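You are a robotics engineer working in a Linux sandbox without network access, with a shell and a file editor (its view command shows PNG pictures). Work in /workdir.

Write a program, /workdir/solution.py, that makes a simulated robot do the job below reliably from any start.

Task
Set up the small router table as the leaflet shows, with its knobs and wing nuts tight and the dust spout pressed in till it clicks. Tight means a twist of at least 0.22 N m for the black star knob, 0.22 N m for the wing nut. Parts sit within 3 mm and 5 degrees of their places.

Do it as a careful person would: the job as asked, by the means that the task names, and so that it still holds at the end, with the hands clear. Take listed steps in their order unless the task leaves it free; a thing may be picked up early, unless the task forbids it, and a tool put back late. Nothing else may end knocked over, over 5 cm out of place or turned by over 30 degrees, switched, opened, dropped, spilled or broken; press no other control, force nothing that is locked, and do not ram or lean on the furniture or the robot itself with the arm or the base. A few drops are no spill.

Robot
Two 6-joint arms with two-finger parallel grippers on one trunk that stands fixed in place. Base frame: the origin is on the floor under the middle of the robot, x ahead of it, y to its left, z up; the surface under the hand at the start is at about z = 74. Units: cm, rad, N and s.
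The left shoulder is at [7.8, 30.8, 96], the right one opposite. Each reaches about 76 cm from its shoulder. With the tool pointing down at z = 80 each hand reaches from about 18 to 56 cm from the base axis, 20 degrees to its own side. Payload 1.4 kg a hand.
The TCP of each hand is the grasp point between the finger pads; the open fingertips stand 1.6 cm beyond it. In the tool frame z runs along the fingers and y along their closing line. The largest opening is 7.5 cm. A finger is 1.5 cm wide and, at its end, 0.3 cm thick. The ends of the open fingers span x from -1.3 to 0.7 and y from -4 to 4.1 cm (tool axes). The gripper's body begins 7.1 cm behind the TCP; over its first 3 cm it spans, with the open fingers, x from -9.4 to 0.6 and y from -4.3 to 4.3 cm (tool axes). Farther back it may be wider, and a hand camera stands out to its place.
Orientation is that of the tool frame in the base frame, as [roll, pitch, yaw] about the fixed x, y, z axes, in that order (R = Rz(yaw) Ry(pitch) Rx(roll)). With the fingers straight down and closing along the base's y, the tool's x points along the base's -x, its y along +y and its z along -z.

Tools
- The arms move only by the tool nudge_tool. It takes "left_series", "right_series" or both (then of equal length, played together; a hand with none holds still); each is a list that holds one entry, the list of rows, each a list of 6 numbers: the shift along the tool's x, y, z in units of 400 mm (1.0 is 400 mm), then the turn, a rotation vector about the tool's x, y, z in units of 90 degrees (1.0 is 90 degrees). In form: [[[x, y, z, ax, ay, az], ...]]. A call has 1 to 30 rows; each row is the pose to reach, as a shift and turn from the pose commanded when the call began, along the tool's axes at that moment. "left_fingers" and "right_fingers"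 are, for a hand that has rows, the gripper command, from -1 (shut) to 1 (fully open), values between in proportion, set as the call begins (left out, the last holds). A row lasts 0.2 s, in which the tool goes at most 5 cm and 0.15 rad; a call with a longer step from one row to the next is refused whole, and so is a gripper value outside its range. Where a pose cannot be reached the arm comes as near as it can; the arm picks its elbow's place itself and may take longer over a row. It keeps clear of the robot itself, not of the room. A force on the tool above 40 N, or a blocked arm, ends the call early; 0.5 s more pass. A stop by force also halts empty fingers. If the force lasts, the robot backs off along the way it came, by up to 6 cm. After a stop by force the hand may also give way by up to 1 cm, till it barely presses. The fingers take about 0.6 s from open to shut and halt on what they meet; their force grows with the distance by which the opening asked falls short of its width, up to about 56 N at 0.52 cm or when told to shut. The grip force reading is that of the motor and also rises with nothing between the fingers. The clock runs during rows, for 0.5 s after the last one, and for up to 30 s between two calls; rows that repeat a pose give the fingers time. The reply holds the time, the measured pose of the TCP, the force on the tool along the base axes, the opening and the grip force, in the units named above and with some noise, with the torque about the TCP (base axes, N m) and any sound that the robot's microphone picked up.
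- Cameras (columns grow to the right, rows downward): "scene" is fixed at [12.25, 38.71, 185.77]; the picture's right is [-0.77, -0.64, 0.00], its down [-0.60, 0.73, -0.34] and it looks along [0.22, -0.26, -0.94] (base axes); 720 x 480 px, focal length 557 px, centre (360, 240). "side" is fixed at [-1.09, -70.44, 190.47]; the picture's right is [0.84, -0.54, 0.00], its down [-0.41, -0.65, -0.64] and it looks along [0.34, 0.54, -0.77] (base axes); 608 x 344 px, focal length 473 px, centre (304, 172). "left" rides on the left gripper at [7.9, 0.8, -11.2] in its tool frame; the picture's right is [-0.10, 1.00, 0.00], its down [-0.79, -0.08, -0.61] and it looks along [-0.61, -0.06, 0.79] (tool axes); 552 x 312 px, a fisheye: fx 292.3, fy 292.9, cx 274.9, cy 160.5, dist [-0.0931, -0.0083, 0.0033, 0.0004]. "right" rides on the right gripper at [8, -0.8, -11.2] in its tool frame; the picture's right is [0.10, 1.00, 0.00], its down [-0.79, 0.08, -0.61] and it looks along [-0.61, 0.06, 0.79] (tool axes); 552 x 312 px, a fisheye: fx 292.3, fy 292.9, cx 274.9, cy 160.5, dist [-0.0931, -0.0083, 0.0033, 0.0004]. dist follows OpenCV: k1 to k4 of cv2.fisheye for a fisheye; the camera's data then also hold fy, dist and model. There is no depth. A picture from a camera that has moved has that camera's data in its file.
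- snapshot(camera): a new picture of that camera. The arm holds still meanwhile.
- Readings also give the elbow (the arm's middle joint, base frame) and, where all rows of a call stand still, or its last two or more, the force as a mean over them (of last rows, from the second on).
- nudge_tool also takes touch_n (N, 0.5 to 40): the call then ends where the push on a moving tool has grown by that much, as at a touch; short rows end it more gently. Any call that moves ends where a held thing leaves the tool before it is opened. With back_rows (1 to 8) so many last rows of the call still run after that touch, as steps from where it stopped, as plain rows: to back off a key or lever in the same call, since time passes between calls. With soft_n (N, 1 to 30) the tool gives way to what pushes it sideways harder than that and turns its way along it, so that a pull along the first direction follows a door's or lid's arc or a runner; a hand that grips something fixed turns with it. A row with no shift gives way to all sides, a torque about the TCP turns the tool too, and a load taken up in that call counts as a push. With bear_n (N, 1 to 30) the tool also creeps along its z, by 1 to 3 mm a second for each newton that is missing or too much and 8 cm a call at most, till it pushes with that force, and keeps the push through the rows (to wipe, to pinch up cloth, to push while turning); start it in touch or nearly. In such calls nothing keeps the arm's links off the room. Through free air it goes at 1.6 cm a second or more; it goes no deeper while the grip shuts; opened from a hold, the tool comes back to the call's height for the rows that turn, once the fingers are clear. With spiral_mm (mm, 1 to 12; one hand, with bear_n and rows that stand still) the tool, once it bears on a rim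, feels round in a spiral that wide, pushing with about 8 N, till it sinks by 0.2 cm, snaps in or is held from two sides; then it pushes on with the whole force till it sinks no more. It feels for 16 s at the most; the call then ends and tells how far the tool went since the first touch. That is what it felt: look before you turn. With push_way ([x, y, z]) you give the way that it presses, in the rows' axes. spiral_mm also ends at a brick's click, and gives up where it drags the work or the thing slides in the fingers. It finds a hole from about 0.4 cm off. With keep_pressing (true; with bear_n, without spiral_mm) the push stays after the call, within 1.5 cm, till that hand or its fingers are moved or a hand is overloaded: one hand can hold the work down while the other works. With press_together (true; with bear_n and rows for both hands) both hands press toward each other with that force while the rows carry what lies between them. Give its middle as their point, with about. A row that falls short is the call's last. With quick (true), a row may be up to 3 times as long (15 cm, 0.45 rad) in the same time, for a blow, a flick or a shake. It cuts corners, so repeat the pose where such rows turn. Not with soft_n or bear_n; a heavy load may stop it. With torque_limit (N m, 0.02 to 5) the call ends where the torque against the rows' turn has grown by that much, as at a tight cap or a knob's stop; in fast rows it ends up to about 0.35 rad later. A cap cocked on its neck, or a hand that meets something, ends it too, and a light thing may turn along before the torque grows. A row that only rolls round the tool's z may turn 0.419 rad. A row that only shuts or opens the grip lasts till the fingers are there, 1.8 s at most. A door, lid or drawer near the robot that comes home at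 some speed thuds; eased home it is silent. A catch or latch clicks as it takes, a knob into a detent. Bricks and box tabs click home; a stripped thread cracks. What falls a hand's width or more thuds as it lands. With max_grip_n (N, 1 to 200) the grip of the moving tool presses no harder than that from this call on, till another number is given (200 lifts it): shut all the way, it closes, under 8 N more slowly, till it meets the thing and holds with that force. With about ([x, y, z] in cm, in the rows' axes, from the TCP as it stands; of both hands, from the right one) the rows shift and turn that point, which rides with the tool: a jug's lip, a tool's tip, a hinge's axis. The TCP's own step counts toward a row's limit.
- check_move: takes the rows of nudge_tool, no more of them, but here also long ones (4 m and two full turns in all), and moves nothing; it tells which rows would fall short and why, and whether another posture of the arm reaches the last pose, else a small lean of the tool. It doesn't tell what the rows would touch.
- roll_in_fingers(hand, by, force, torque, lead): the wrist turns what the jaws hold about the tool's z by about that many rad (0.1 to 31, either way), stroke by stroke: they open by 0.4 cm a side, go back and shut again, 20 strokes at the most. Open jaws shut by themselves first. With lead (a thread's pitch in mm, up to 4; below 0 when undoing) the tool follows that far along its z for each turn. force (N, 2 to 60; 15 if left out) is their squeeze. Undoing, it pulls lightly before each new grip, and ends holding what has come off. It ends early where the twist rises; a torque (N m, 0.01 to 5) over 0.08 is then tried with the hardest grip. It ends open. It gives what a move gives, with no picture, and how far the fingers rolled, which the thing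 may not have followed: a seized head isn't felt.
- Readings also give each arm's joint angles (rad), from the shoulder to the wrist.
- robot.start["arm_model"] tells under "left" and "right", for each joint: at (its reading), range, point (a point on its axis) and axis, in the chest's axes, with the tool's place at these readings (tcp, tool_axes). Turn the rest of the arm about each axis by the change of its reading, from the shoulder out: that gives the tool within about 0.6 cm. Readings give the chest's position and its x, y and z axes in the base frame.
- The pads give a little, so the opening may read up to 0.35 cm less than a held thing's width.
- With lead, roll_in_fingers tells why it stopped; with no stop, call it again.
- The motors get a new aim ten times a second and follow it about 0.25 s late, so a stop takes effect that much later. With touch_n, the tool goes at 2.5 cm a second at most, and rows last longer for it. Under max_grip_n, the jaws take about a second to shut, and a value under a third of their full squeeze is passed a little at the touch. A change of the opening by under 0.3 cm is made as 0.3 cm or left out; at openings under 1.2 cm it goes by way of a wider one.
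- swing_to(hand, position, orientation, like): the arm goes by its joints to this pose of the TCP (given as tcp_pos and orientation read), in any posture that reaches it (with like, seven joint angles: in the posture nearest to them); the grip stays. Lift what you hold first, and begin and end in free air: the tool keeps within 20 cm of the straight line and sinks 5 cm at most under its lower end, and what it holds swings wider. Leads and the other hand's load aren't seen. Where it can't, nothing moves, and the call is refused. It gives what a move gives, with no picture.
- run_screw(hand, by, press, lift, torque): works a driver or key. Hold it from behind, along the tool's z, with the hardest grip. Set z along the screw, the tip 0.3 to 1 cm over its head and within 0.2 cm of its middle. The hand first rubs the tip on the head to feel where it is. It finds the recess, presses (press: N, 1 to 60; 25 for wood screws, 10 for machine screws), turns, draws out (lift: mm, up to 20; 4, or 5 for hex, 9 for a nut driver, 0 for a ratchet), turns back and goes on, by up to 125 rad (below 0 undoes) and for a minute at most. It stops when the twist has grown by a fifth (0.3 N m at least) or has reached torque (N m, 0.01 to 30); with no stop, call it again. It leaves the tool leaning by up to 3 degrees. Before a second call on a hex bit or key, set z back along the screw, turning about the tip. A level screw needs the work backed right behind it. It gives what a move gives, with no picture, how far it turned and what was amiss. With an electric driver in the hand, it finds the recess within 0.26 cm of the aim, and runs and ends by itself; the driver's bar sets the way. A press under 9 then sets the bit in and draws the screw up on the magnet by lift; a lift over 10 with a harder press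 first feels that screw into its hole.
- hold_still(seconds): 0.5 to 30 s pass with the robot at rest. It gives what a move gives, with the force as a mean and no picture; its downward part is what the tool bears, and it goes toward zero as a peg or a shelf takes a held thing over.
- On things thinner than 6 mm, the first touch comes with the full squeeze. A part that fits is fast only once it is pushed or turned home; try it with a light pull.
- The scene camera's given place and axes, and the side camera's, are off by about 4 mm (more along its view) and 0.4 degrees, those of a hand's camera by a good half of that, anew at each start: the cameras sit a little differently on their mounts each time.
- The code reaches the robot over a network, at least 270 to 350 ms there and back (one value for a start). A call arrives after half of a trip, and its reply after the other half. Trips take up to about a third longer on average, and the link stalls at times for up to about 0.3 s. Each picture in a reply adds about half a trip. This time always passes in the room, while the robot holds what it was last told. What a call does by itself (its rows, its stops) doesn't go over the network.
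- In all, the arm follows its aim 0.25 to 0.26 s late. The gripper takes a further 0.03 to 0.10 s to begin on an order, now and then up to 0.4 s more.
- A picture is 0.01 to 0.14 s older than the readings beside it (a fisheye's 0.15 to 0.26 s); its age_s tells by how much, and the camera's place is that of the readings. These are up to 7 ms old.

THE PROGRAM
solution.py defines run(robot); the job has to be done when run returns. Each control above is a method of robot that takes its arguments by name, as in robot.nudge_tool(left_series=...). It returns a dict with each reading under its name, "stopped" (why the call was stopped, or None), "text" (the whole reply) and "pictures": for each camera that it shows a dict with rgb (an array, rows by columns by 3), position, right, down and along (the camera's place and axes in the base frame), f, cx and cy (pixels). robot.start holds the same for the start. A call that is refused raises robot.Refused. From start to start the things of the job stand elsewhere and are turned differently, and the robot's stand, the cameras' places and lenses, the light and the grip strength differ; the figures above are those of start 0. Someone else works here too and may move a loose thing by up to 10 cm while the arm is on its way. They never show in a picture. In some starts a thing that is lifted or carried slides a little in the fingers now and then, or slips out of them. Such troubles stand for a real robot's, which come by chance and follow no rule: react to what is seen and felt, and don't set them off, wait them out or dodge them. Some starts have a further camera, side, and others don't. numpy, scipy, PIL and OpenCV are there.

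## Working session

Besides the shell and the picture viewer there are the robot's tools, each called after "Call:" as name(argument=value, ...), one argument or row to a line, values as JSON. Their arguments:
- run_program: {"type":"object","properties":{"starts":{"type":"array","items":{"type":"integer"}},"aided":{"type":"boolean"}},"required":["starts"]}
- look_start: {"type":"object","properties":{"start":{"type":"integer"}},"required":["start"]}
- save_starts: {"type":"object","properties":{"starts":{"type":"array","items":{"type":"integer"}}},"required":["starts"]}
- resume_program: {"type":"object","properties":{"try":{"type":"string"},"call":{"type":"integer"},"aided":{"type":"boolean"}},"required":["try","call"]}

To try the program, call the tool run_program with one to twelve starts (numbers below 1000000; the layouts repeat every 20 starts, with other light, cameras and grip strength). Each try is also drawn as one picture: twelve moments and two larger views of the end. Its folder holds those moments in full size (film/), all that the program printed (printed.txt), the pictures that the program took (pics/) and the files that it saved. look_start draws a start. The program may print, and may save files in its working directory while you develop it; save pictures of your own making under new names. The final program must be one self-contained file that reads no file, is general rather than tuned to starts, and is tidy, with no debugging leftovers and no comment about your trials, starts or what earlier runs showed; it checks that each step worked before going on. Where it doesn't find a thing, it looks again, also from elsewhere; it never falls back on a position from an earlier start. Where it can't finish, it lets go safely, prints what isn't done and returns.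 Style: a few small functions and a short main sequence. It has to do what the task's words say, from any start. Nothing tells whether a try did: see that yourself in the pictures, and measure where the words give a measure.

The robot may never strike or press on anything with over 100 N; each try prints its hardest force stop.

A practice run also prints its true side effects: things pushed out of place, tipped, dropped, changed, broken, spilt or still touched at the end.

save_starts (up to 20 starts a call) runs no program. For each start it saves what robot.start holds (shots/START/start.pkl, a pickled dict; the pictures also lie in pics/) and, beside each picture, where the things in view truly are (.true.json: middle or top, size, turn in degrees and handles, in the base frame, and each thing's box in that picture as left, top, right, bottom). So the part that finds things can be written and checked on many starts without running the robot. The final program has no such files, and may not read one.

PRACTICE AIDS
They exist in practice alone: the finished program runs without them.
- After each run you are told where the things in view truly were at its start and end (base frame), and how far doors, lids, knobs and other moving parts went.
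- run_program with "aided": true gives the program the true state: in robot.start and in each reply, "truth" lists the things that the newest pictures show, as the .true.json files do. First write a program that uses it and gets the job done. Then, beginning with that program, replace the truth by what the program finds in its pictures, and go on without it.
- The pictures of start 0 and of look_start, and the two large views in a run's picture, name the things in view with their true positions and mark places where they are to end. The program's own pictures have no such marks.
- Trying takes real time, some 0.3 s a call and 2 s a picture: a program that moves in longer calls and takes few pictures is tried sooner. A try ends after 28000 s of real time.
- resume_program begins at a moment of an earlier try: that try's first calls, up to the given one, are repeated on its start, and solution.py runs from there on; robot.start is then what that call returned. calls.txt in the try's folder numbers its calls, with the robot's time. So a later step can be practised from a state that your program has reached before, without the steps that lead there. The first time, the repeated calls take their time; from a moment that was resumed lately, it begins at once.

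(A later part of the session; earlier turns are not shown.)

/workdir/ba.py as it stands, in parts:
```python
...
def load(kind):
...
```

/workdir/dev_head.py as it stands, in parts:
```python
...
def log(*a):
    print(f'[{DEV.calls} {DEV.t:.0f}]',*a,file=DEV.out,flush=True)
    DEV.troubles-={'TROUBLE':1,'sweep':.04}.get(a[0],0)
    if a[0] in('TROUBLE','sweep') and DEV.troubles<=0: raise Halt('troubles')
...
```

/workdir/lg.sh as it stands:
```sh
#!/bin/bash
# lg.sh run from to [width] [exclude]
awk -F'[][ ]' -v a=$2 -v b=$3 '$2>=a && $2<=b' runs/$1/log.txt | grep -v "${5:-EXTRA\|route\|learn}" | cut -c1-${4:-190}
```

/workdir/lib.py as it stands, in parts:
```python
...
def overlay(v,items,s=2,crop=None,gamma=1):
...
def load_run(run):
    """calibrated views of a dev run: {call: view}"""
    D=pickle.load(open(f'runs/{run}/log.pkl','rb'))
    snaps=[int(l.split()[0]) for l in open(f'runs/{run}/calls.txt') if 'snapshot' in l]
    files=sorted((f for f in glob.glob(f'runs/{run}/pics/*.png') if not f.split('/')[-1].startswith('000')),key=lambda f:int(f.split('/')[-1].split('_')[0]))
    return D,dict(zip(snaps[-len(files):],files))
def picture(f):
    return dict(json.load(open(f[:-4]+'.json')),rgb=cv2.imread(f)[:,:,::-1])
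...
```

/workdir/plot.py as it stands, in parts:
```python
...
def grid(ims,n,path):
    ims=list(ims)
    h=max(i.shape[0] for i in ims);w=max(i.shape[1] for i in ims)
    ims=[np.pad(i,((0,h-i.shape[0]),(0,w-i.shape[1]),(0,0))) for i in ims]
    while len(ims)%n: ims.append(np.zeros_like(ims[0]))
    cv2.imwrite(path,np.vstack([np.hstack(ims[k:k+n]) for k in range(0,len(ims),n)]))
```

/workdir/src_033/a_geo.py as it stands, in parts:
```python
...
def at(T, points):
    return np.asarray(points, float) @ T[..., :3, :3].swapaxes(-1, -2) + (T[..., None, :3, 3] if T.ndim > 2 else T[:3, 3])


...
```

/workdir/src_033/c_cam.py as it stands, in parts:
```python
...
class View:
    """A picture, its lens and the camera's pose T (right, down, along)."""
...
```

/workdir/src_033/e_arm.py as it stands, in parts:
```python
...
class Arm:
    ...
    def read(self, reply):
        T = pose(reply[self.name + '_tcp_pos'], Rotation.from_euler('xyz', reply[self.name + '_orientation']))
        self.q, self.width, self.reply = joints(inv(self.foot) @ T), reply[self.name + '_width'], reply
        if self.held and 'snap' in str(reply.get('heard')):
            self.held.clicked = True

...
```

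View /workdir/view/sv.png

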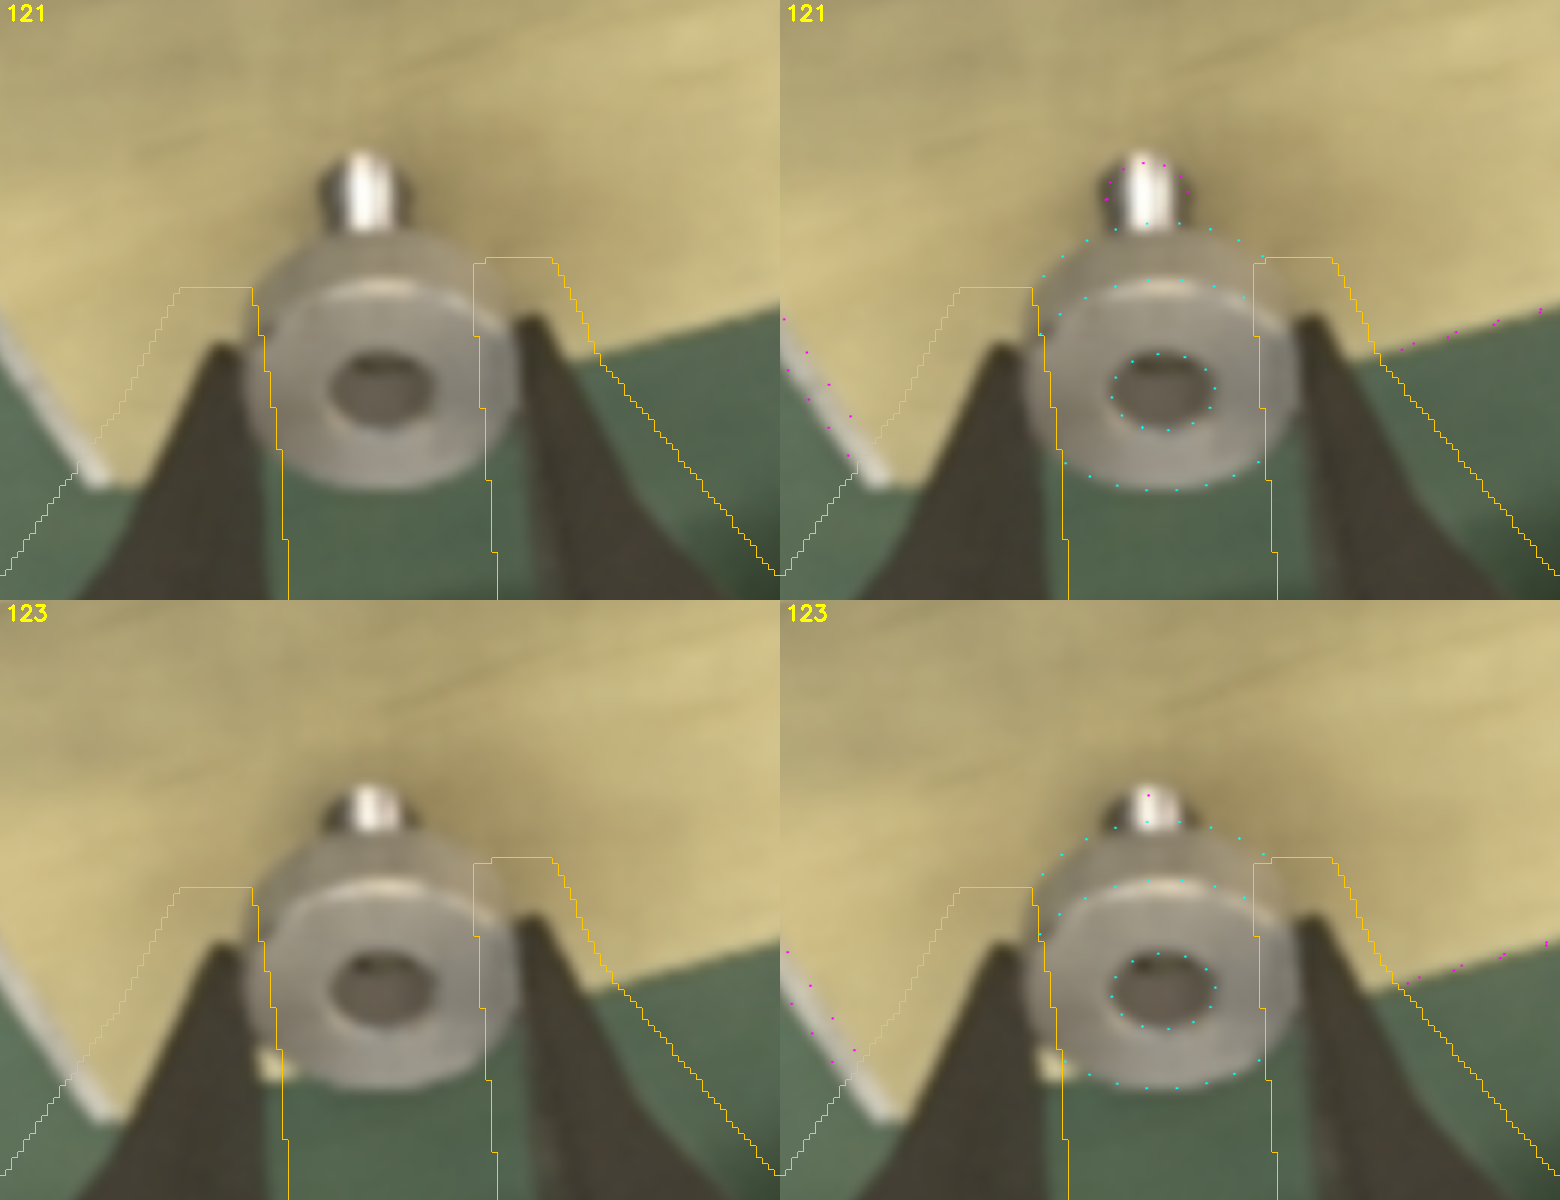

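```bash
cd /workdir && ./lg.sh 034_start43 119 140 150 "EXTRA\|noted\|route\|table left" ; ./lg.sh 034_start43 216 228 200 "EXTRA\|noted\|route"; python3 - <<'EOF'
import pickle,numpy as np
np.set_printoptions(precision=1,suppress=True,linewidth=170)
D=pickle.load(open('/workdir/runs/034_start43/log.pkl','rb'))
R=[r for r in D['rec'] if 122<=r['call']<=140 or 217<=r['call']<=224]
q0=R[0]['q']; print(np.round(q0,2).tolist())
for r in R: print(r['call'],(r['q']-q0)*1e3,(r['aim']-r['q'])*1e3,r['f'])
EOF
```

```text
[119 298]    follow left 18 miss [-0.68  2.93 -4.94  4.66  9.95  2.12]
[120 299]    follow left 2 miss [ 0.06 -1.03  0.22 -2.48 -0.54  1.41]
[121 299] learn left 2.9 [ 1.82 -2.59 -0.57  0.19  0.14 -2.03]
[121 299] held washer share 0.85 moved [-0.58  0.02  0.87  0.02 -1.09 -0.  ] truth [-5.65 -5.15  0.46] tilt 1.2/1 yaw 27.2/118.0 w 2.24
[122 302]    follow left 5 miss [-0.06  0.88 -0.01 -0.08 -1.06  3.95]
[123 302] learn left 2.1 [ 2.37 -0.83  0.75  0.92 -1.94  1.04]
[123 302] held washer share 0.76 moved [ 0.81  0.06 -0.9   0.    1.17 -0.  ] truth [-3.91 -5.3   1.97] tilt 1.1/2 yaw 27.3/118.0 w 2.24
[124 304]    follow left 3 miss [-1.87  0.89 -1.7   2.79 11.52  0.42]
[125 305]    follow left 2 miss [ 0.45  0.13  1.11 -1.54 -1.8   1.32]
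[126 308]    follow left 6 miss [-0.12  0.08  7.09 -2.9  -4.04  1.19]
[127 308] peck washer 0 [-0.06  0.03 16.08 -2.9  -4.04  1.19] F [4.4, -1.0, 5.0] M [-0.01, 0.05, -0.02] w 2.24 lag [ -0.   3.  27. -42.  -1.   1.] TRU
[128 310]    follow left 2 miss [ 1.77  0.18 -1.61 -0.02 -2.91  1.69]
[129 312]    follow left 6 miss [  1.79  -0.72   5.2   -7.42 -11.65  -0.25]
[130 312] peck washer 1 [  2.    -0.85  14.18  -7.42 -11.65  -0.25] F [5.8, -1.3, -0.3] M [0.05, 0.05, 0.04] w 2.24 lag [ -8. -31.  19. -25.  15.   0.
[131 314]    follow left 3 miss [-0.17  0.11 -0.67  1.64  1.82 -0.96]
[132 316]    follow left 6 miss [  2.51  -0.26   6.23  -8.83 -14.23   3.29]
[133 316] peck washer 2 [  2.75  -0.41  15.2   -8.83 -14.23   3.29] F [5.2, -2.1, 1.0] M [0.02, 0.07, 0.01] w 2.24 lag [ -2. -30.  20. -26.  -2.   2.]
[134 318]    follow left 3 miss [ 2.16 -0.61 -0.54 -0.7  -5.84 -3.21]
[135 321]    follow left 7 miss [  1.75  -0.78   5.74  -6.82 -13.81  -2.66]
[136 321] peck washer 3 [  1.98  -0.89  14.72  -6.82 -13.81  -2.66] F [5.2, -2.5, 1.8] M [0.01, 0.06, -0.05] w 2.24 lag [ -0. -28.  15. -23.  -2. -17.
[137 323]    follow left 3 miss [ 0.11  0.76 -0.8   3.53  1.21  1.98]
[138 325]    follow left 6 miss [ 0.56 -0.27  6.13 -4.4  -8.41  1.11]
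[139 325] peck washer 4 [ 0.7  -0.35 15.12 -4.4  -8.41  1.11] F [5.8, -1.4, 0.8] M [0.08, 0.01, 0.01] w 2.24 lag [ -0. -29.  18. -31.  17.   1.] TRUE 
[140 327]    follow left 3 miss [-0.4   0.85 -1.81  3.97  1.51  1.8 ]
[216 433] peck washer 23 [  1.62  -0.04  13.93  -6.92 -11.56   0.33] F [6.7, -2.0, 2.5] M [-0.01, 0.03, 0.04] w 2.21 lag [ -1. -26.   7. -19.  -2.  -0.] TRUE [ 2.35 -2.41 15.  ] tilt 3 yaw 93.0 [ 9. 1
[217 435]    follow left 3 miss [  3.07  -0.5   -0.99  -3.49 -12.21   3.41]
[218 437]    follow left 5 miss [  1.77  -1.15   5.77  -6.72 -14.91  -2.27]
[219 437] peck washer 24 [  2.03  -1.26  14.75  -6.72 -14.91  -2.27] F [6.2, -1.9, 1.3] M [0.01, 0.05, 0.01] w 2.21 lag [ -7. -26.  11. -20.  16.  15.] TRUE [ 2.35 -2.41 15.  ] tilt 3 yaw 92.0 [ 9. 11
[219 437] TROUBLE the washer does not go in
[222 441]    follow left 4 miss [-1.43  1.13 -5.85  5.08 12.73 -0.89]
[222 441] pull 0.2145264140219183 F [-3.8, 1.7, -0.3] M [-0.04, -0.04, 0.01] w 2.21 lag [ -1.  12. -21.  26.  -0.  -1.]
[223 443]    follow left 4 miss [-0.87  0.15  1.32  1.66  0.78  2.88]
[224 445] STOP {'left hand out of reach, approached as far as the arm can': "row 1 (row 1: the arm can't take that pose from this posture; short by 0.0 cm and 0.052 rad)"} F [0.7, -0.9, 0.8] M [-0.01,
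[227 449]    follow left 5 miss [-1.03  0.95 -0.3   2.01  7.06  0.17]
[-0.35, 0.99, 0.78, 1.3, -0.0, -0.04]
122 [0. 0. 0. 0. 0. 0.] [ -8.7  34.8 -31.1  26.9 -17.6   2.2] [-6.2, 2.8, -1.1]
124 [ -1.5 -10.2  18.6 -23.5  -0.5   0.6] [ -7.8 -44.8  16.8 -32.7 -19.6   0.3] [4.0, -0.5, 0.1]
125 [ -0.2 -17.1  32.4 -44.2  -1.2  -0.1] [ -0.5 -40.1  17.1 -27.4 -19.    0.9] [3.9, -2.0, -0.1]
126 [ -0.5 -22.9  55.9 -62.    1.   -0.4] [ -0.4   3.2  27.  -42.1  -1.    1.1] [4.4, -1.0, 5.0]
128 [  0.1 -12.3  35.  -46.5  -2.9   0.2] [ -0.8  25.2 -19.8  27.  -17.2   0.7] [-2.8, 0.6, 0.0]
129 [ -1.4 -31.1  70.7 -79.8   5.7   0.7] [ -8.  -31.5  18.7 -25.5  14.6   0. ] [5.8, -1.3, -0.3]
131 [ -1.  -12.1  33.4 -40.2  -2.7   1. ] [  0.3  29.1 -21.7  22.8 -17.5  -0.2] [-6.7, 2.7, -0.6]
132 [  1.  -28.4  64.1 -78.9   2.4  -0.9] [ -1.8 -30.3  20.3 -25.5  -2.3   1.6] [5.2, -2.1, 1.0]
134 [ -2.5 -16.   39.6 -50.5  -2.6   4.5] [ -6.9  25.  -14.5  26.9 -17.5  12.8] [-4.2, 1.2, -0.6]
135 [ -0.7 -37.2  81.7 -86.6   1.7   1.4] [ -0.1 -28.3  15.  -23.1  -1.6 -17.3] [5.2, -2.5, 1.8]
137 [  2.3 -11.5  33.  -40.4  -4.8  -0.6] [  6.8  27.9 -18.3  23.2 -15.2 -13.9] [-7.1, 2.1, -0.5]
138 [  0.6 -29.   65.8 -73.    3.8   0.7] [ -0.2 -29.4  18.4 -31.4  16.7   1.2] [5.8, -1.4, 0.8]
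140 [ -0.1 -11.6  23.5 -28.9  -0.7  -0. ] [ -0.1  30.3 -27.7  29.1   2.1   1.2] [-6.5, 3.0, -1.2]
217 [ -2.   16.7 -19.9   2.3  -0.2  -2. ] [ -0.6  22.7 -19.8  38.6 -17.    2.3] [-2.3, 0.2, 0.3]
218 [ -4.7  -0.8  13.6 -23.    7.    2.3] [ -6.6 -26.2  11.1 -19.6  16.3  14.5] [6.2, -1.9, 1.3]
221 [ -3.2   5.5   2.3 -16.    4.9   0.8] [-1.5 -6.3 11.3 -7.   2.   1.5] [2.4, -0.3, 2.0]
222 [ -1.8  21.4 -31.8  21.3   3.7   2.1] [ -0.5  12.3 -21.5  25.9  -0.1  -1. ] [-3.8, 1.7, -0.3]
223 [ -3.1   1.6   4.1 -12.9   2.6  -4. ] [  0.6 -35.4  10.6 -27.4   1.  -11.5] [5.0, -1.5, -0.6]
224 [ -2.5   9.7 -10.5  -2.2   2.9  -2.5] [  0.1 -43.4  25.2 -38.    0.8 -13. ] [0.7, -0.9, 0.8]
```

```bash
cd /workdir && cat > t62.py <<'EOF'
import glob,re,sys,numpy as np,collections,pickle
np.set_printoptions(precision=1,suppress=True,linewidth=170)
res=collections.defaultdict(list)
for f in sorted(sum((glob.glob(f'runs/{r}_*/log.txt') for r in sys.argv[1:]),[])):
    D=pickle.load(open(f[:-3]+'pkl','rb')); q={r['call']:r['q'] for r in D['rec']}
    cur=None
    for l in open(f):
        m=re.match(r'\[(\d+) (\d+)\] peck (\w+) (\d+) \[(.*?)\] F \[(.*?)\]',l)
        if m:
            if m[4]=='0': cur=[f.split('/')[1],int(m[1]),q.get(int(m[1])-1,q.get(int(m[1]),np.zeros(6)))[2],[]]; res[m[3]].append(cur)
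            cur[3].append((np.array(m[5].split(),float)[:3],float(m[6].split(',')[2])))
for k,v in res.items():
    n=np.array([len(c[3]) for c in v]); q2=np.array([c[2] for c in v])
    print(k,len(v),'hist',np.bincount(np.minimum(n,10))[1:],' mean n by q2 <.9,<1.1,more:',[(int(s.sum()),n[s].mean().round(1)) for s in (q2<.9,(q2>=.9)&(q2<1.1),q2>=1.1) if s.any()])
    for c in v:
        if len(c[3])>4: print('   ',c[0],c[1],round(c[2],2),len(c[3]),'mean off',np.mean([p[0] for p in c[3]],0),'last',c[3][-1][0],'Fz',np.mean([p[1] for p in c[3]]).round(1))
EOF
python3 t62.py 028 031 032 033 034
```

```text
fence 47 hist [29  8  2  3  3  1  0  0  0  1]  mean n by q2 <.9,<1.1,more: [(4, np.float64(2.8)), (13, np.float64(2.2)), (30, np.float64(2.3))]
    032_start23 55 1.06 5 mean off [-0.8  0.2 24.8] last [-2.7  0.9 19. ] Fz -0.4
    032_start23 105 1.05 5 mean off [-1.9 -0.1 25.2] last [-1.   1.  18.7] Fz 1.3
    033_start31 57 1.53 6 mean off [-0.9 -0.8 25.4] last [-0.   0.6 17.4] Fz 4.5
    034_start43 57 1.06 5 mean off [-2.2  0.5 24.6] last [-4.7  0.8 19.5] Fz 1.4
    034_start46 68 1.15 25 mean off [ 2.4 -0.7 26.6] last [ 0.8  0.4 19.5] Fz 4.8
washer 72 hist [30 17 10  5  1  4  3  1  0  1]  mean n by q2 <.9,<1.1,more: [(6, np.float64(5.3)), (26, np.float64(2.8)), (40, np.float64(2.3))]
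    028_start13 164 1.07 6 mean off [ 1.2  0.  13.6] last [0.4 1.2 7.8] Fz 6.0
    028_start3 143 1.18 7 mean off [ 1.  -0.1 14.1] last [-0.9  1.2  7.3] Fz 5.0
    028_start6 90 1.84 5 mean off [-0.2  0.7 13.6] last [-0.8  0.6  8.5] Fz 7.8
    031_start22 259 1.96 6 mean off [ 1.   0.2 13.6] last [-0.2 -2.8  7.4] Fz 6.0
    031_start32 84 1.08 7 mean off [ 0.1 -0.  13.8] last [ 0.6 -0.8  9. ] Fz 7.7
    031_start36 137 1.17 6 mean off [-0.3 -0.4 14. ] last [-1.6  1.1  6.9] Fz 6.4
    031_start38 114 1.24 6 mean off [ 0.3  0.1 14.2] last [-0.   0.5  9.3] Fz 7.0
    031_start39 207 1.05 8 mean off [ 1.1 -0.4 14.1] last [ 0.4 -1.2  7.9] Fz 6.2
    034_start42 296 1.9 7 mean off [ 1.6 -0.9 14.3] last [ 0.8 -1.4  9.7] Fz 6.4
    034_start43 127 0.84 25 mean off [ 1.6 -0.7 15. ] last [ 2.  -1.3 14.8] Fz 2.2
knob 61 hist [58  0  2  0  1]  mean n by q2 <.9,<1.1,more: [(3, np.float64(1.0)), (20, np.float64(1.2)), (38, np.float64(1.1))]
    034_start45 328 1.09 5 mean off [0.8 1.3 7.5] last [1.5 1.4 7. ] Fz 6.9
spout 31 hist [28  3]  mean n by q2 <.9,<1.1,more: [(31, np.float64(1.1))]
riser 34 hist [26  1  3  2  2]  mean n by q2 <.9,<1.1,more: [(34, np.float64(1.6))]
    028_start2 527 2.35 5 mean off [-0.8  0.2 28.8] last [ 0.   0.2 24. ] Fz 7.8
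    031_start32 428 2.09 5 mean off [ 0.3  0.3 29. ] last [ 1.3 -0.9 24.5] Fz 6.8
featherboard 33 hist [15  4  3  2  0  2  3  1  0  3]  mean n by q2 <.9,<1.1,more: [(33, np.float64(3.9))]
    031_start24 484 1.91 7 mean off [-0.5  0.1 16.9] last [ 0.1  0.2 11.5] Fz 7.3
    031_start35 520 2.13 12 mean off [-0.6  0.3 17.5] last [ 0.6  1.5 12.2] Fz 8.9
    031_start36 493 1.98 6 mean off [-1.   0.4 17.1] last [ 0.4  1.4 12.4] Fz 8.0
    031_start39 647 1.96 6 mean off [-0.4 -0.2 17. ] last [ 0.6 -1.1 11.9] Fz 7.2
    033_start21 85 2.09 25 mean off [-0.1 -0.1 18. ] last [ 0.3 -0.8 18. ] Fz 8.4
    033_start32 89 2.02 8 mean off [-0.5  0.1 17. ] last [ 0.6  0.1 10.3] Fz 8.2
    034_start41 476 2.09 10 mean off [-1.1  0.3 17.3] last [-0.5 -0.4 11.2] Fz 8.7
    034_start46 639 1.18 7 mean off [-0.2 -0.9 16.7] last [-1.  -0.2 11.1] Fz 6.8
    034_start50 478 1.94 7 mean off [-1.8  0.6 16.8] last [-0.5  0.7  9.7] Fz 8.2
nut 59 hist [38  6  5  3  0  0  0  1  0  6]  mean n by q2 <.9,<1.1,more: [(1, np.float64(2.0)), (58, np.float64(3.8))]
    031_start21 724 2.05 25 mean off [-4.8  2.2  4.4] last [-15.9   6.7   4.3] Fz 11.4
    031_start21 955 2.06 25 mean off [2.9 0.1 3.6] last [-2.3  0.4  4.9] Fz 7.4
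    031_start21 1223 1.96 18 mean off [ 2.3 -2.1  5.7] last [ 1.5 -4.   4.7] Fz 9.1
    031_start36 749 1.95 25 mean off [-6.5  1.8  5.5] last [-16.8   4.5   5. ] Fz 11.6
    031_start36 981 1.95 25 mean off [-4.   0.7  5.4] last [-6.5 -0.1  5.1] Fz 10.4
    031_start36 1229 2.15 8 mean off [ 3.2 -0.3  6.7] last [ 4.6 -1.7  5. ] Fz 10.6
    031_start38 582 1.95 17 mean off [-0.2 -0.2  4.3] last [ 0.1 -0.1  5.3] Fz 8.4
guard 19 hist [13  3  2  1]  mean n by q2 <.9,<1.1,more: [(19, np.float64(1.5))]
block 21 hist [17  3  0  0  1]  mean n by q2 <.9,<1.1,more: [(2, np.float64(3.0)), (19, np.float64(1.2))]
    034_start46 1163 0.54 5 mean off [ 3.1 -1.3 16.3] last [ 0.9  0.1 12. ] Fz 3.1
```

```bash
cd /workdir && echo 50; ./lg.sh 034_start50 895 930 220 "EXTRA\|learn\|noted\|follow\|route\|table left"; echo 46;  ./lg.sh 034_start46 1105 1220 220 "EXTRA\|learn\|noted\|follow\|route\|table left" | sed 's/\[ *[0-9. ]*\]$//'
```

```text
50
[896 2392] pressed [-3.93  3.8  -5.75 11.18 12.76  0.87] F [-1.2, 0.8, 2.0] M [0.03, 0.02, -0.02] w 0.95 lag [ -9.  34.  -3. -14.  -2.  -2.]
[897 2395] drawn [ 5.37  0.16 -3.47] F [-4.4, 3.1, 0.5] M [-0.06, -0.02, 0.01] w 0.95 lag [  6.  39. -36.  22. -20.  14.]
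[898 2397] examine block [41.44  3.13 75.78]
[900 2402] dragged [2.6 0.  0. ] [2.43 1.44 0.02]
[900 2402] plan block [41.28  4.57] 338 cost 2.3 left first 0.0 to goal 0.8 lean 16.0 15.0
[902 2408] part block share 0.57 moved [ 0.97 -1.57 -6.33 -1.13 -2.42 -0.35] truth None
[904 2411] part block share 0.84 moved [ 2.56 -3.23 -5.79 -0.34 -1.17  1.42] truth None
[906 2416] grip block 2.71 F [-2.6, 3.1, 1.7] M [-0.01, 0.08, -0.02] w 2.71 lag [ -8.  31. -19. -22. -19. -18.]
[908 2418] held block share 0.71 moved [-1.95  0.24 -0.51  0.1  -3.05  0.09] truth [  0.08   0.18 -10.68] tilt 2.7/179 yaw 47.9/48.0 w 2.71
[908 2418] STATE held
[911 2427] held block share 0.84 moved [ 1.5   0.    0.47 -0.07  3.61 -0.02] truth [ -3.18   1.09 -12.21] tilt 4.2/177 yaw 84.7/85.0 w 2.71
[913 2429] held block share 0.82 moved [ 0.07  0.02 -0.04 -0.03  0.03  0.03] truth [ -3.19   2.   -11.76] tilt 0.5/180 yaw 84.4/84.0 w 2.71
[917 2435] peck block 0 [-0.48 -1.02  5.34 -4.58  2.82 -3.01] F [0.2, -0.3, 2.2] M [0.04, 0.04, -0.02] w 2.71 lag [ -8.  28.  12. -23.  -4. -21.] TRUE [-1.24 -0.66 17.  ] tilt 179 yaw 1.0 [ 6. 26. 12. 20. 21. 13. 10. 19.
[918 2437] press 0 [-1.17  0.64 -0.11 -1.01  9.53  1.33] F [-0.7, -0.3, 4.7] M [0.0, 0.08, -0.03] w 2.71 lag [ -3.  26.  21. -35. -20. -20.]
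[922 2442] check block 0.92 [-1.22 -0.06 -0.17 -0.08 -0.39 -0.04] TRUE [-2.24 -0.66 12.  ] tilt 180 yaw 1.0
[923 2442] DONE block TRUE [-2.24 -0.66 12.  ] tilt 180 yaw 1.0
[924 2449] END real 2756 cpu 111
46
[1105 2722] grip block 2.29 F [-3.2, 3.6, 1.4] M [0.09, 0.0, -0.03] w 2.29 lag [  9.  22.  -9. -29.  20.  -9.]
[1107 2723] held block share 0.59 moved [-2.16  2.12  5.22  0.69 -3.91  0.35] truth [  3.43 -12.25  -3.09] tilt 3.8/90 yaw 22.0/97.0 w 2.29
[1107 2723] STATE held
[1111 2734] held block share 0.65 moved [-1.95 -0.26  0.84 -0.04  1.92 -0.05] truth [ 11.36 -16.2   -2.39] tilt 1.6/90 yaw 106.4/-170.0 w 2.29
[1113 2736] held block share 0.58 moved [ 0.88  0.31 -1.14  0.03  0.27  0.08] truth [  9.99 -17.7   -1.03] tilt 0.5/91 yaw 106.5/172.0 w 2.29
[1117 2742] peck block 0 [ 0.39  1.52  6.38 -0.71 -0.37  2.9 ] F [4.3, -2.4, 0.6] M [0.01, 0.06, -0.04] w 2.29 lag [  6. -38.   4. -18.  -1.   1.] TRUE [-0.22  2.34 10.  ] tilt 91 yaw 71.0 [10. 17. 12. 26. 19. 19.  8. 23
[1118 2745] press 0 [-0.12 -1.4   3.75 -4.54 -1.01 -1.72] F [1.9, 0.3, 6.1] M [0.0, -0.06, 0.02] w 2.29 lag [ -6.  31.  24. -33.  -3.   1.]
[1119 2746] press 4 [-0.51 -1.42  2.2  -1.53  0.6  -4.14] F [-1.3, -0.7, 8.5] M [-0.02, -0.07, -0.04] w 2.29 lag [  2.  53.  38. -22. -22.   0.]
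[1120 2748] press 8 [ 1.02  0.39  3.85 -1.5  -3.9   3.19] F [2.8, -2.7, 7.1] M [-0.01, -0.11, -0.04] w 2.29 lag [  7.   8.  50. -10. -19. -12.]
[1124 2754] press 2 [  2.67  -2.84   5.32 -10.3  -16.13   1.63] F [-5.4, 3.9, 5.2] M [0.06, 0.02, 0.07] w 2.29 lag 
[1125 2755] press 6 [  3.45  -1.76   4.87 -10.85 -13.37   2.09] F [2.0, -2.1, 10.7] M [0.07, 0.08, 0.04] w 2.29 lag [ 7. 74. 22. 43. -3. 20.]
[1126 2757] press 12 [ 0.15 -3.08  2.38 -4.79 -5.5  -3.1 ] F [-3.8, 2.2, 15.3] M [-0.07, 0.0, 0.03] w 2.29 lag [ -3. 107.  60.  55. -22.  22.]
[1130 2762] check block 1.0 [ 6.28 -2.62  2.74  0.29  0.45  2.32] TRUE [3.78 0.34 8.  ] tilt 90 yaw -155.0
[1133 2771] check block 0.75 [ 6.6  -6.17  1.74  1.39  0.69  2.75] TRUE [3.78 0.34 8.  ] tilt 90 yaw -155.0
[1136 2782] check block 0.64 [ 8.35 -5.79  1.27 -0.11 -0.49  2.73] TRUE [3.78 0.34 8.  ] tilt 90 yaw -155.0
[1137 2789] TROUBLE the block does not sit in its place
[1142 2801] table seen scene 0.91 [-0.11  0.07  0.01  0.   -0.   -0.  ]
[1143 2801] table seen side 0.91 [-0.09  0.1   0.01 -0.   -0.   -0.  ]
[1146 2814] left on block 0.35 [ 0.37  0.45 11.22 -0.27  0.4   2.35] TRUE [3.78 0.34 8.  ] tilt 90 yaw -155.0
[1146 2814] plan block [52.13  3.41] 318 cost 10.7 left first 4.2 to goal 5.0 lean 26.0 26.0
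[1148 2821] part block share 1.0 moved [ 5.55 -7.55  4.02  0.76 -0.8   0.44] truth [  7.56 -22.69  -3.98] tilt 1.1/90 yaw 106.4/-49.0
[1150 2823] part block share 1.0 moved [ 0.56 -0.01  0.47  1.72  0.66 -0.4 ] truth [  8.33 -23.25  -3.52] tilt 1.8/90 yaw 106.0/-49.0
[1152 2827] grip block 2.29 F [-4.5, 2.8, 0.0] M [0.05, 0.03, 0.02] w 2.29 lag [  6.  29. -15. -22.  17.  13.]
[1154 2829] held block share 0.54 moved [-0.16 -0.27 -0.05 -0.06 -0.12 -0.02] truth [  5.68 -21.    -1.82] tilt 0.1/90 yaw 105.9/124.0 w 2.29
[1154 2829] STATE held
[1157 2838] held block share 0.58 moved [-12.16   0.37  -2.93   0.23 -16.57  -0.12] truth [  9.01 -18.79   3.75] tilt 16.3/91 yaw 106.1/124.0 w 2.29
[1159 2844] held block share 0.62 moved [-0.21 -0.1  -0.12 -0.01 -0.44 -0.03] truth [ 13.78 -19.33   4.9 ] tilt 0.7/90 yaw 106.2/-166.0 w 2.29
[1163 2852] peck block 0 [  4.52  -3.32  18.05 -13.46 -26.96  -0.85] F [0.6, -0.8, 9.3] M [0.18, -0.08, 0.02] w 2.29 lag [  2.  49.  30. -23.  -0.   2.] TRUE [-3.22  3.34 14.  ] tilt 89 yaw 93.0 [10. 20. 16. 32. 19. 19. 
[1166 2856] peck block 1 [  2.35  -1.92  16.52 -12.25 -20.5   -0.6 ] F [1.5, -1.0, 1.1] M [0.04, -0.03, 0.01] w 2.29 lag [ -6.  -8.   1. -12.  -1.   2.] TRUE [-5.22  4.34 14.  ] tilt 89 yaw 92.0 [10. 22. 16. 33. 19. 19. 
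[1169 2862] peck block 2 [  8.34  -2.75  22.37 -22.83 -43.25   3.68] F [-4.3, 3.1, -0.5] M [0.01, -0.05, -0.04] w 2.29 lag [ -2.  -1.   8.  -3.  -0. -12.] TRUE [-1.22  2.34 22.  ] tilt 88 yaw 96.0 [10. 19. 16. 30. 19. 19
[1172 2866] peck block 3 [-0.58  1.63 12.46  0.07  0.9  -2.41] F [7.1, -3.0, 2.5] M [0.06, 0.01, 0.04] w 2.29 lag [ -9. -31.  29. -42.  -1.  13.] TRUE [-12.22   6.34  15.  ] tilt 91 yaw 88.0 [10. 19. 16. 32. 19. 19.  8. 
[1175 2872] peck block 4 [ 0.9   0.06 11.99 -1.84 -7.3   2.88] F [6.8, -2.6, 2.9] M [0.06, 0.02, -0.01] w 2.29 lag [ -7. -29.  23. -30.   1. -11.] TRUE [-11.22   5.34  14.  ] tilt 90 yaw 89.0 [10. 16. 16. 29. 19. 19.  8.
[1177 2874] held block share 0.71 moved [-7.56 -0.01  3.04  0.06 -5.23 -0.09] truth [ 27.02 -18.03  -3.95] tilt 4.9/91 yaw 106.2/-167.0 w 2.29
[1178 2879] STOP {'stopped': 'stopped in row 15 (left hand): the force on the tool passed its limit at 40 N (the readings are from after the stop); the commanded pose is now the measured one', 'stops so far': '1, the har
[1179 2880] TROUBLE the left arm was stopped
[1182 2884] pull 0.03213865814188921 F [-27.4, 16.0, -1.2] M [-0.02, -0.3, 0.0] w 2.29 lag [  -1.   75. -150.   91.   -4.    1.]
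[1185 2890] STOP {'stopped': 'stopped in row 7 (left hand): the arm was blocked (hand on something outside); the commanded pose is now the measured one', 'stops so far': '2, the hardest at 40 N', 'stopped in row 7 (left 
[1192 2907] table seen scene 0.91 [-0.36  0.38  0.02  0.   -0.    0.  ]
[1193 2907] table seen side 0.91 [-0.34  0.4   0.01 -0.   -0.    0.  ]
[1196 2920] left on block 0.43 [ 0.79 -0.64  7.17  0.38  0.41 -1.89] TRUE [-4.22 -0.66  8.  ] tilt 90 yaw -158.0
[1199 2929] part block share 0.95 moved [-4.39 -1.96 -2.15  0.42 -0.73  0.57] truth [  7.13 -16.77  -2.98] tilt 0.9/90 yaw 104.7/-52.0
[1201 2931] part block share 0.61 moved [ 0.22 -0.76 -0.    0.02 -0.   -0.37] truth [  7.35 -17.53  -2.99] tilt 0.0/90 yaw 104.3/-52.0
[1203 2936] grip block 2.29 F [2.7, -1.5, 6.0] M [0.11, 0.1, 0.01] w 2.29 lag [  6.  25.  15. -23.  15.  13.]
[1204 2937] press 0 [-2.05 -1.35  4.41 -3.74  2.35 -4.31] F [-5.2, 2.7, 2.6] M [0.11, -0.01, 0.07] w 2.29 lag [ 11.  36.  -2. -36.  12.  17.]
[1205 2939] press 4 [-2.28 -2.02  3.22 -4.4   4.4  -4.67] F [-2.9, 0.3, 9.7] M [0.12, 0.03, -0.08] w 2.29 lag [ 11.  57.  37. -23. -25. -13.]
[1206 2941] press 8 [-2.53 -2.06  1.86 -3.75  6.73 -3.99] F [-2.8, -1.4, 13.4] M [0.16, 0.06, 0.0] w 2.29 lag [ 12.  79.  53.  -9. -26.   4.]
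[1210 2947] press 2 [-1.69 -2.04  3.8  -4.61  2.41 -4.49] F [0.2, -2.6, 8.8] M [0.04, 0.16, 0.02] w 2.29 lag [ 11.  45.  32. -30. -25.  18.]
[1211 2948] press 6 [-1.89 -2.12  2.59 -5.36  2.12 -4.2 ] F [2.3, -4.4, 14.2] M [0.08, 0.35, 0.02] w 2.29 lag [ 11.  71.  39. -10. -25.   3.]
[1212 2950] press 12 [-1.69 -2.56  1.11 -7.65  2.84 -4.57] F [-4.4, 1.1, 14.5] M [0.1, 0.2, 0.05] w 2.29 lag [ 11. 107.  35.  11. -27.   4.]
[1216 2955] check block 0.61 [ 1.8  -1.04  1.11  0.21  0.1  -1.81] TRUE [-2.22  2.34  8.  ] tilt 90 yaw -158.0
[1217 2955] DONE block TRUE [-2.22  2.34  8.  ] tilt 90 yaw -158.0
[1219 2967] END real 3231 cpu 156
```

```bash
cd /workdir && echo 50; grep block runs/034_start50/log.txt | cut -c1-200 | head -50; echo 46; grep block runs/034_start46/log.txt | cut -c1-200 | awk -F'[][ ]' '$2<1108'
```

```text
50
[5 12]    noted block [ 37.75 -21.46  75.79] 0.76 [0.82 0.88] [-0.53 -0.56 -0.05] tilt 0.1/0 yaw 53.6/-126.0
[845 2256] examine block [ 37.75 -21.46  75.79]
[848 2271]    noted block [ 37.25 -21.47  75.85] 0.91 [0.91 1.  ] [-5.55 -0.73  0.54] tilt 0.2/0 yaw 54.8/-126.0
[848 2271] plan block [ 37.25 -21.47] 338 cost 3.8 right first 0.0 to [37.5 -4. ] 0.0 lean 10.0 10.0
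[850 2277] part block share 0.97 moved [ 0.16  0.09 -1.45 -0.1   0.17  0.25] truth [-5.34 -0.61 -0.92] tilt 0.4/0 yaw 55.1/-126.0
[852 2279] part block share 0.84 moved [ 1.13 -0.08 -0.94 -0.17  0.02  0.68] truth [-4.07 -0.63 -1.66] tilt 0.2/0 yaw 55.8/-126.0
[854 2283] grip block 2.75 F [0.4, 1.3, 4.5] M [-0.02, -0.01, -0.04] w 2.75 lag [ -6.  24.  13. -28.  17.  -8.]
[856 2285] held block share 0.64 moved [-1.2   0.32 -0.18 -0.09 -0.05  0.17] truth [-3.47 -0.35 -1.94] tilt 0.2/3 yaw 55.9/-125.0 w 2.73
[858 2292] held block share 0.79 moved [ 0.67 -0.08  0.57  0.02  1.12 -0.14] truth [-2.83  0.15 -0.83] tilt 1.3/2 yaw -179.7/-1.0 w 2.73
[862 2301] examine block [37.4  -3.95 75.8 ]
[864 2305]    noted block [42.43 -4.2  75.4 ] 0.57 [0.67 0.78] [ 8.26 -1.03  0.02] tilt 90.1/90 yaw -75.9/-1.0
[864 2305] plan block [42.43 -4.2 ] 338 cost 7.1 left first 2.4 to [37.5  1. ] 0.9 lean 49.0 41.0
[869 2328] part block share 0.98 moved [ 1.88 -0.58  0.31  0.01 -0.33  0.02] truth [10.14 -1.61  0.22] tilt 90.4/90 yaw -35.4/-1.0
[871 2330] part block share 0.96 moved [ 1.56  1.72  0.66 -0.15 -0.4  -0.2 ] truth [11.69  0.16  0.71] tilt 90.4/90 yaw -20.2/-1.0
[873 2335] grip block 4.71 F [-2.2, 1.5, 1.7] M [0.02, 0.01, 0.08] w 4.71 lag [  6.  38. -33. -18.  15.  12.]
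[875 2336] held block share 1.0 moved [ 0.14  0.2   0.17  0.05 -0.26 -0.01] truth [10.25 -2.54  0.97] tilt 90.1/90 yaw -67.8/118.0 w 4.71
[878 2346] held block share 1.0 moved [ 0.03 -0.09  0.03 -0.03 -0.05  0.02] truth [ -3.33  -0.49 -12.35] tilt 0.4/179 yaw 45.0/45.0 w 4.71
[882 2353] examine block [37.37  1.04 75.8 ]
[884 2360]    noted block [37.28  0.83 75.79] 0.59 [0.69 0.79] [-2.24  0.29 -0.11] tilt 179.9/180 yaw -135.6/44.0
[884 2360] plan block NONE [37.28  0.83 75.79] take [0. 0.] goal 0.8129317429704949 338
[884 2360] plan block NONE [37.28  0.83 75.79] take [0. 0.] goal 2.090165466736994e-05 338
[884 2360] drag block left [0.99 2.4  0.  ] hold None cost 0.1 0.0 [] lean 0.0
[884 2360] drag block right [-0.51  2.55  0.  ] hold None cost 0.1 0.0 [] lean 0.0
[886 2364] part block share 0.71 moved [-0.22 -1.87  0.04 -0.11  0.06  0.07] truth [-2.48 -1.61 -0.06] tilt 179.8/180 yaw -135.5/44.0
[890 2375] examine block [38.25  3.04 75.79]
[892 2380]    noted block [38.93  3.32 75.78] 0.74 [0.87 0.79] [-1.71  0.24 -0.24] tilt 179.8/180 yaw -137.8/42.0
[892 2380] plan block NONE [38.93  3.32 75.78] take [0. 0.] goal 0.812931742970512 338
[892 2380] plan block NONE [38.93  3.32 75.78] take [0. 0.] goal 2.090165466736994e-05 338
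[892 2380] drag block left [2.6 0.  0. ] hold None cost 0.1 0.0 [] lean 0.0
[892 2380] drag block right [-1.84 -1.84  0.  ] hold None cost 0.1 0.1 [] lean 14.0
[894 2386] part block share 0.76 moved [-0.82 -1.86  0.07 -0.21  0.17 -0.08] truth [-2.59 -1.68 -0.18] tilt 179.8/180 yaw -137.9/42.0
[898 2397] examine block [41.44  3.13 75.78]
[900 2402]    noted block [41.28  4.57 75.8 ] 0.73 [0.78 0.92] None
[900 2402] plan block [41.28  4.57] 338 cost 2.3 left first 0.0 to goal 0.8 lean 16.0 15.0
[902 2408] part block share 0.57 moved [ 0.97 -1.57 -6.33 -1.13 -2.42 -0.35] truth None
[904 2411] part block share 0.84 moved [ 2.56 -3.23 -5.79 -0.34 -1.17  1.42] truth None
[906 2416] grip block 2.71 F [-2.6, 3.1, 1.7] M [-0.01, 0.08, -0.02] w 2.71 lag [ -8.  31. -19. -22. -19. -18.]
[908 2418] held block share 0.71 moved [-1.95  0.24 -0.51  0.1  -3.05  0.09] truth [  0.08   0.18 -10.68] tilt 2.7/179 yaw 47.9/48.0 w 2.71
[911 2427] held block share 0.84 moved [ 1.5   0.    0.47 -0.07  3.61 -0.02] truth [ -3.18   1.09 -12.21] tilt 4.2/177 yaw 84.7/85.0 w 2.71
[913 2429] held block share 0.82 moved [ 0.07  0.02 -0.04 -0.03  0.03  0.03] truth [ -3.19   2.   -11.76] tilt 0.5/180 yaw 84.4/84.0 w 2.71
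[917 2435] peck block 0 [-0.48 -1.02  5.34 -4.58  2.82 -3.01] F [0.2, -0.3, 2.2] M [0.04, 0.04, -0.02] w 2.71 lag [ -8.  28.  12. -23.  -4. -21.] TRUE [-1.24 -0.66 17.  ] tilt 179 yaw 1.0 [ 6. 26. 12.
[922 2442] check block 0.92 [-1.22 -0.06 -0.17 -0.08 -0.39 -0.04] TRUE [-2.24 -0.66 12.  ] tilt 180 yaw 1.0
[923 2442] DONE block TRUE [-2.24 -0.66 12.  ] tilt 180 yaw 1.0
46
[6 15]    noted block [ 65.86 -20.54  75.47] 0.81 [0.83 0.96] [ 14.55 -16.41   0.71] tilt 46.1/46 yaw 142.0/-38.0
[47 147]    noted block [ 65.85 -20.53  75.48] 0.81 [0.83 0.96] [ 14.55 -16.29   0.75] tilt 46.1/46 yaw 141.9/-38.0
[1034 2525] examine block [ 65.85 -20.53  75.48]
[1039 2546]    noted block [ 64.87 -20.02  75.42] 0.71 [0.83 0.79] [  4.68 -11.21   0.2 ] tilt 46.8/46 yaw -38.1/-38.0
[1039 2546] plan block [ 64.87 -20.02] 318 cost 11.5 right first 1.5 to [37.31 -8.34] 0.1 lean 41.0 2.0
[1041 2552] part block share 0.66 moved [ 0.27  0.05 -0.82 -0.03  0.06  0.41] truth [  5.02 -11.08  -0.63] tilt 46.8/46 yaw -37.7/-38.0
[1043 2554] part block share 0.55 moved [ 0.64 -2.25 -0.19  0.09  0.2  -0.78] truth [  5.97 -13.48  -0.62] tilt 46.1/46 yaw -38.4/-38.0
[1045 2559] grip block 4.69 F [-4.0, 0.0, 1.4] M [-0.04, -0.04, -0.02] w 4.69 lag [ -6.  28. -14.  16. -19. -12.]
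[1047 2560] held block share 0.6 moved [-0.9   0.48  0.04  0.06 -0.25 -0.13] truth [  7.52 -10.06   0.56] tilt 45.6/47 yaw -38.2/-39.0 w 4.69
[1049 2567] held block share 0.58 moved [ 0.09 -0.16 -0.17 -0.11 -0.16  0.18] truth [  5.71 -13.15  -0.11] tilt 89.8/91 yaw -70.9/79.0 w 4.69
[1053 2574] examine block [ 37.9 -10.   75.4]
[1055 2577]    noted block [ 38.28 -11.01  75.4 ] 0.63 [0.8  0.69] [  8.82 -24.13  -0.02] tilt 90.2/90 yaw -122.3/-67.0
[1055 2577] plan block [ 38.28 -11.01] 318 cost 10.0 left first 0.1 to [41.19 40.84] 0.1 lean 13.0 13.0
[1060 2600] part block share 0.82 moved [ 0.33 -1.56 -0.36 -0.45 -0.26 -0.09] truth [  9.18 -25.68  -0.54] tilt 90.7/90 yaw -82.8/-67.0
[1062 2603] part block share 0.89 moved [ 0.25  0.87 -0.17 -0.62 -0.14 -0.04] truth [  9.44 -24.81  -0.9 ] tilt 90.6/90 yaw -76.9/-67.0
[1064 2607] grip block 4.71 F [-3.4, 5.2, 1.2] M [0.05, 0.01, 0.04] w 4.71 lag [  2.  23.  -7. -28.  21.  17.]
[1066 2609] held block share 0.94 moved [-1.22  0.05 -0.24  0.22 -1.84 -0.28] truth [ 11.8  -24.    -3.32] tilt 91.7/90 yaw -67.6/-97.0 w 4.71
[1069 2619] held block share 0.92 moved [ 0.05 -0.03 -0.02 -0.02 -0.09  0.04] truth [  8.4  -21.81  -0.55] tilt 90.0/92 yaw -151.5/133.0 w 4.71
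[1073 2626] examine block [40.52 42.55 75.4 ]
[1075 2632]    noted block [40.06 43.57 75.35] 0.61 [0.75 0.74] [  3.56 -12.29  -0.51] tilt 90.0/90 yaw -142.1/-68.0
[1075 2632] plan block [40.06 43.57] 318 cost 10.0 left first 0.1 to [39.66 -9.31] 0.1 lean 8.0 8.0
[1077 2640] part block share 0.64 moved [ 0.87 -0.26  0.35 -0.48 -0.2  -0.12] truth [  4.39 -12.57   0.01] tilt 89.4/90 yaw -77.2/-68.0
[1079 2642] part block share 0.63 moved [-0.63  0.2  -0.47 -0.36 -0.19  0.  ] truth [  3.77 -12.37  -0.33] tilt 89.6/90 yaw -62.5/-68.0
[1081 2647] grip block 4.69 F [0.2, 1.4, 5.2] M [-0.08, 0.2, -0.04] w 4.69 lag [ -7.  24.   7. -15.  14.  -8.]
[1083 2649] held block share 0.54 moved [ 0.2   0.17  0.7   0.01 -1.3   0.02] truth [  3.72 -11.25   0.86] tilt 88.6/90 yaw -58.3/22.0 w 4.69
[1086 2660] held block share 0.41 moved [ 0.26 -0.22 -0.34  0.07  0.62 -0.16] truth [  5.97 -11.82  -1.55] tilt 90.4/91 yaw 71.9/41.0 w 4.69
[1090 2668] examine block [ 37.96 -10.23  75.4 ]
[1096 2692]    noted block [ 37.45 -10.17  75.46] 0.65 [0.74 0.83] [  0.47 -12.71   0.65] tilt 4.0/90 yaw 22.0/-158.0
[1096 2692] plan block [ 37.45 -10.17] 318 cost 5.2 left first 0.0 to goal 3.7 lean 12.0 15.0
[1101 2715] part block share 0.64 moved [ 0.75  0.36 -0.1  -1.85 -0.91 -0.03] truth [  0.94 -11.76   0.58] tilt 1.9/90 yaw 22.0/-158.0
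[1103 2718] part block share 0.61 moved [ 2.24  2.85 -0.04  1.32 -0.34  0.31] truth [ 3.07 -9.37  0.62] tilt 1.4/90 yaw 22.3/-158.0
[1105 2722] grip block 2.29 F [-3.2, 3.6, 1.4] M [0.09, 0.0, -0.03] w 2.29 lag [  9.  22.  -9. -29.  20.  -9.]
[1107 2723] held block share 0.59 moved [-2.16  2.12  5.22  0.69 -3.91  0.35] truth [  3.43 -12.25  -3.09] tilt 3.8/90 yaw 22.0/97.0 w 2.29
```

```bash
cd /workdir && cat > t63.py <<'EOF'
exec(open('lib.py').read())
ims=[]
for a in sys.argv[2:]:
    run,calls=a.split(':'); D,files=load_run(run)
    for call in map(int,calls.split(',')):
        S=[s for s in D['shots'] if s['call']==call]; v=View(picture(files[call])); v.T=S[0]['cam']
        tr=S[0]['truth'].get(sys.argv[1])
        c=tr[0]['centre'] if tr else at(S[-1]['T'],[0,0,2]) if S[-1]['T'] is not None else [41.3,4.6,75.5]
        im=overlay(v,[],3,(c,60),gamma=.7); cv2.putText(im,f'{run[-2:]} {call}',(5,20),0,.7,(0,255,255),2); ims.append(im)
grid(ims,5,'view/sv.png')
EOF
python3 t63.py block 034_start50:848,864,869,871,875,878,884,892,900,902 034_start46:1039,1049,1055,1060,1075,1077,1083,1096,1101,1107
```

```text
(no output)
```

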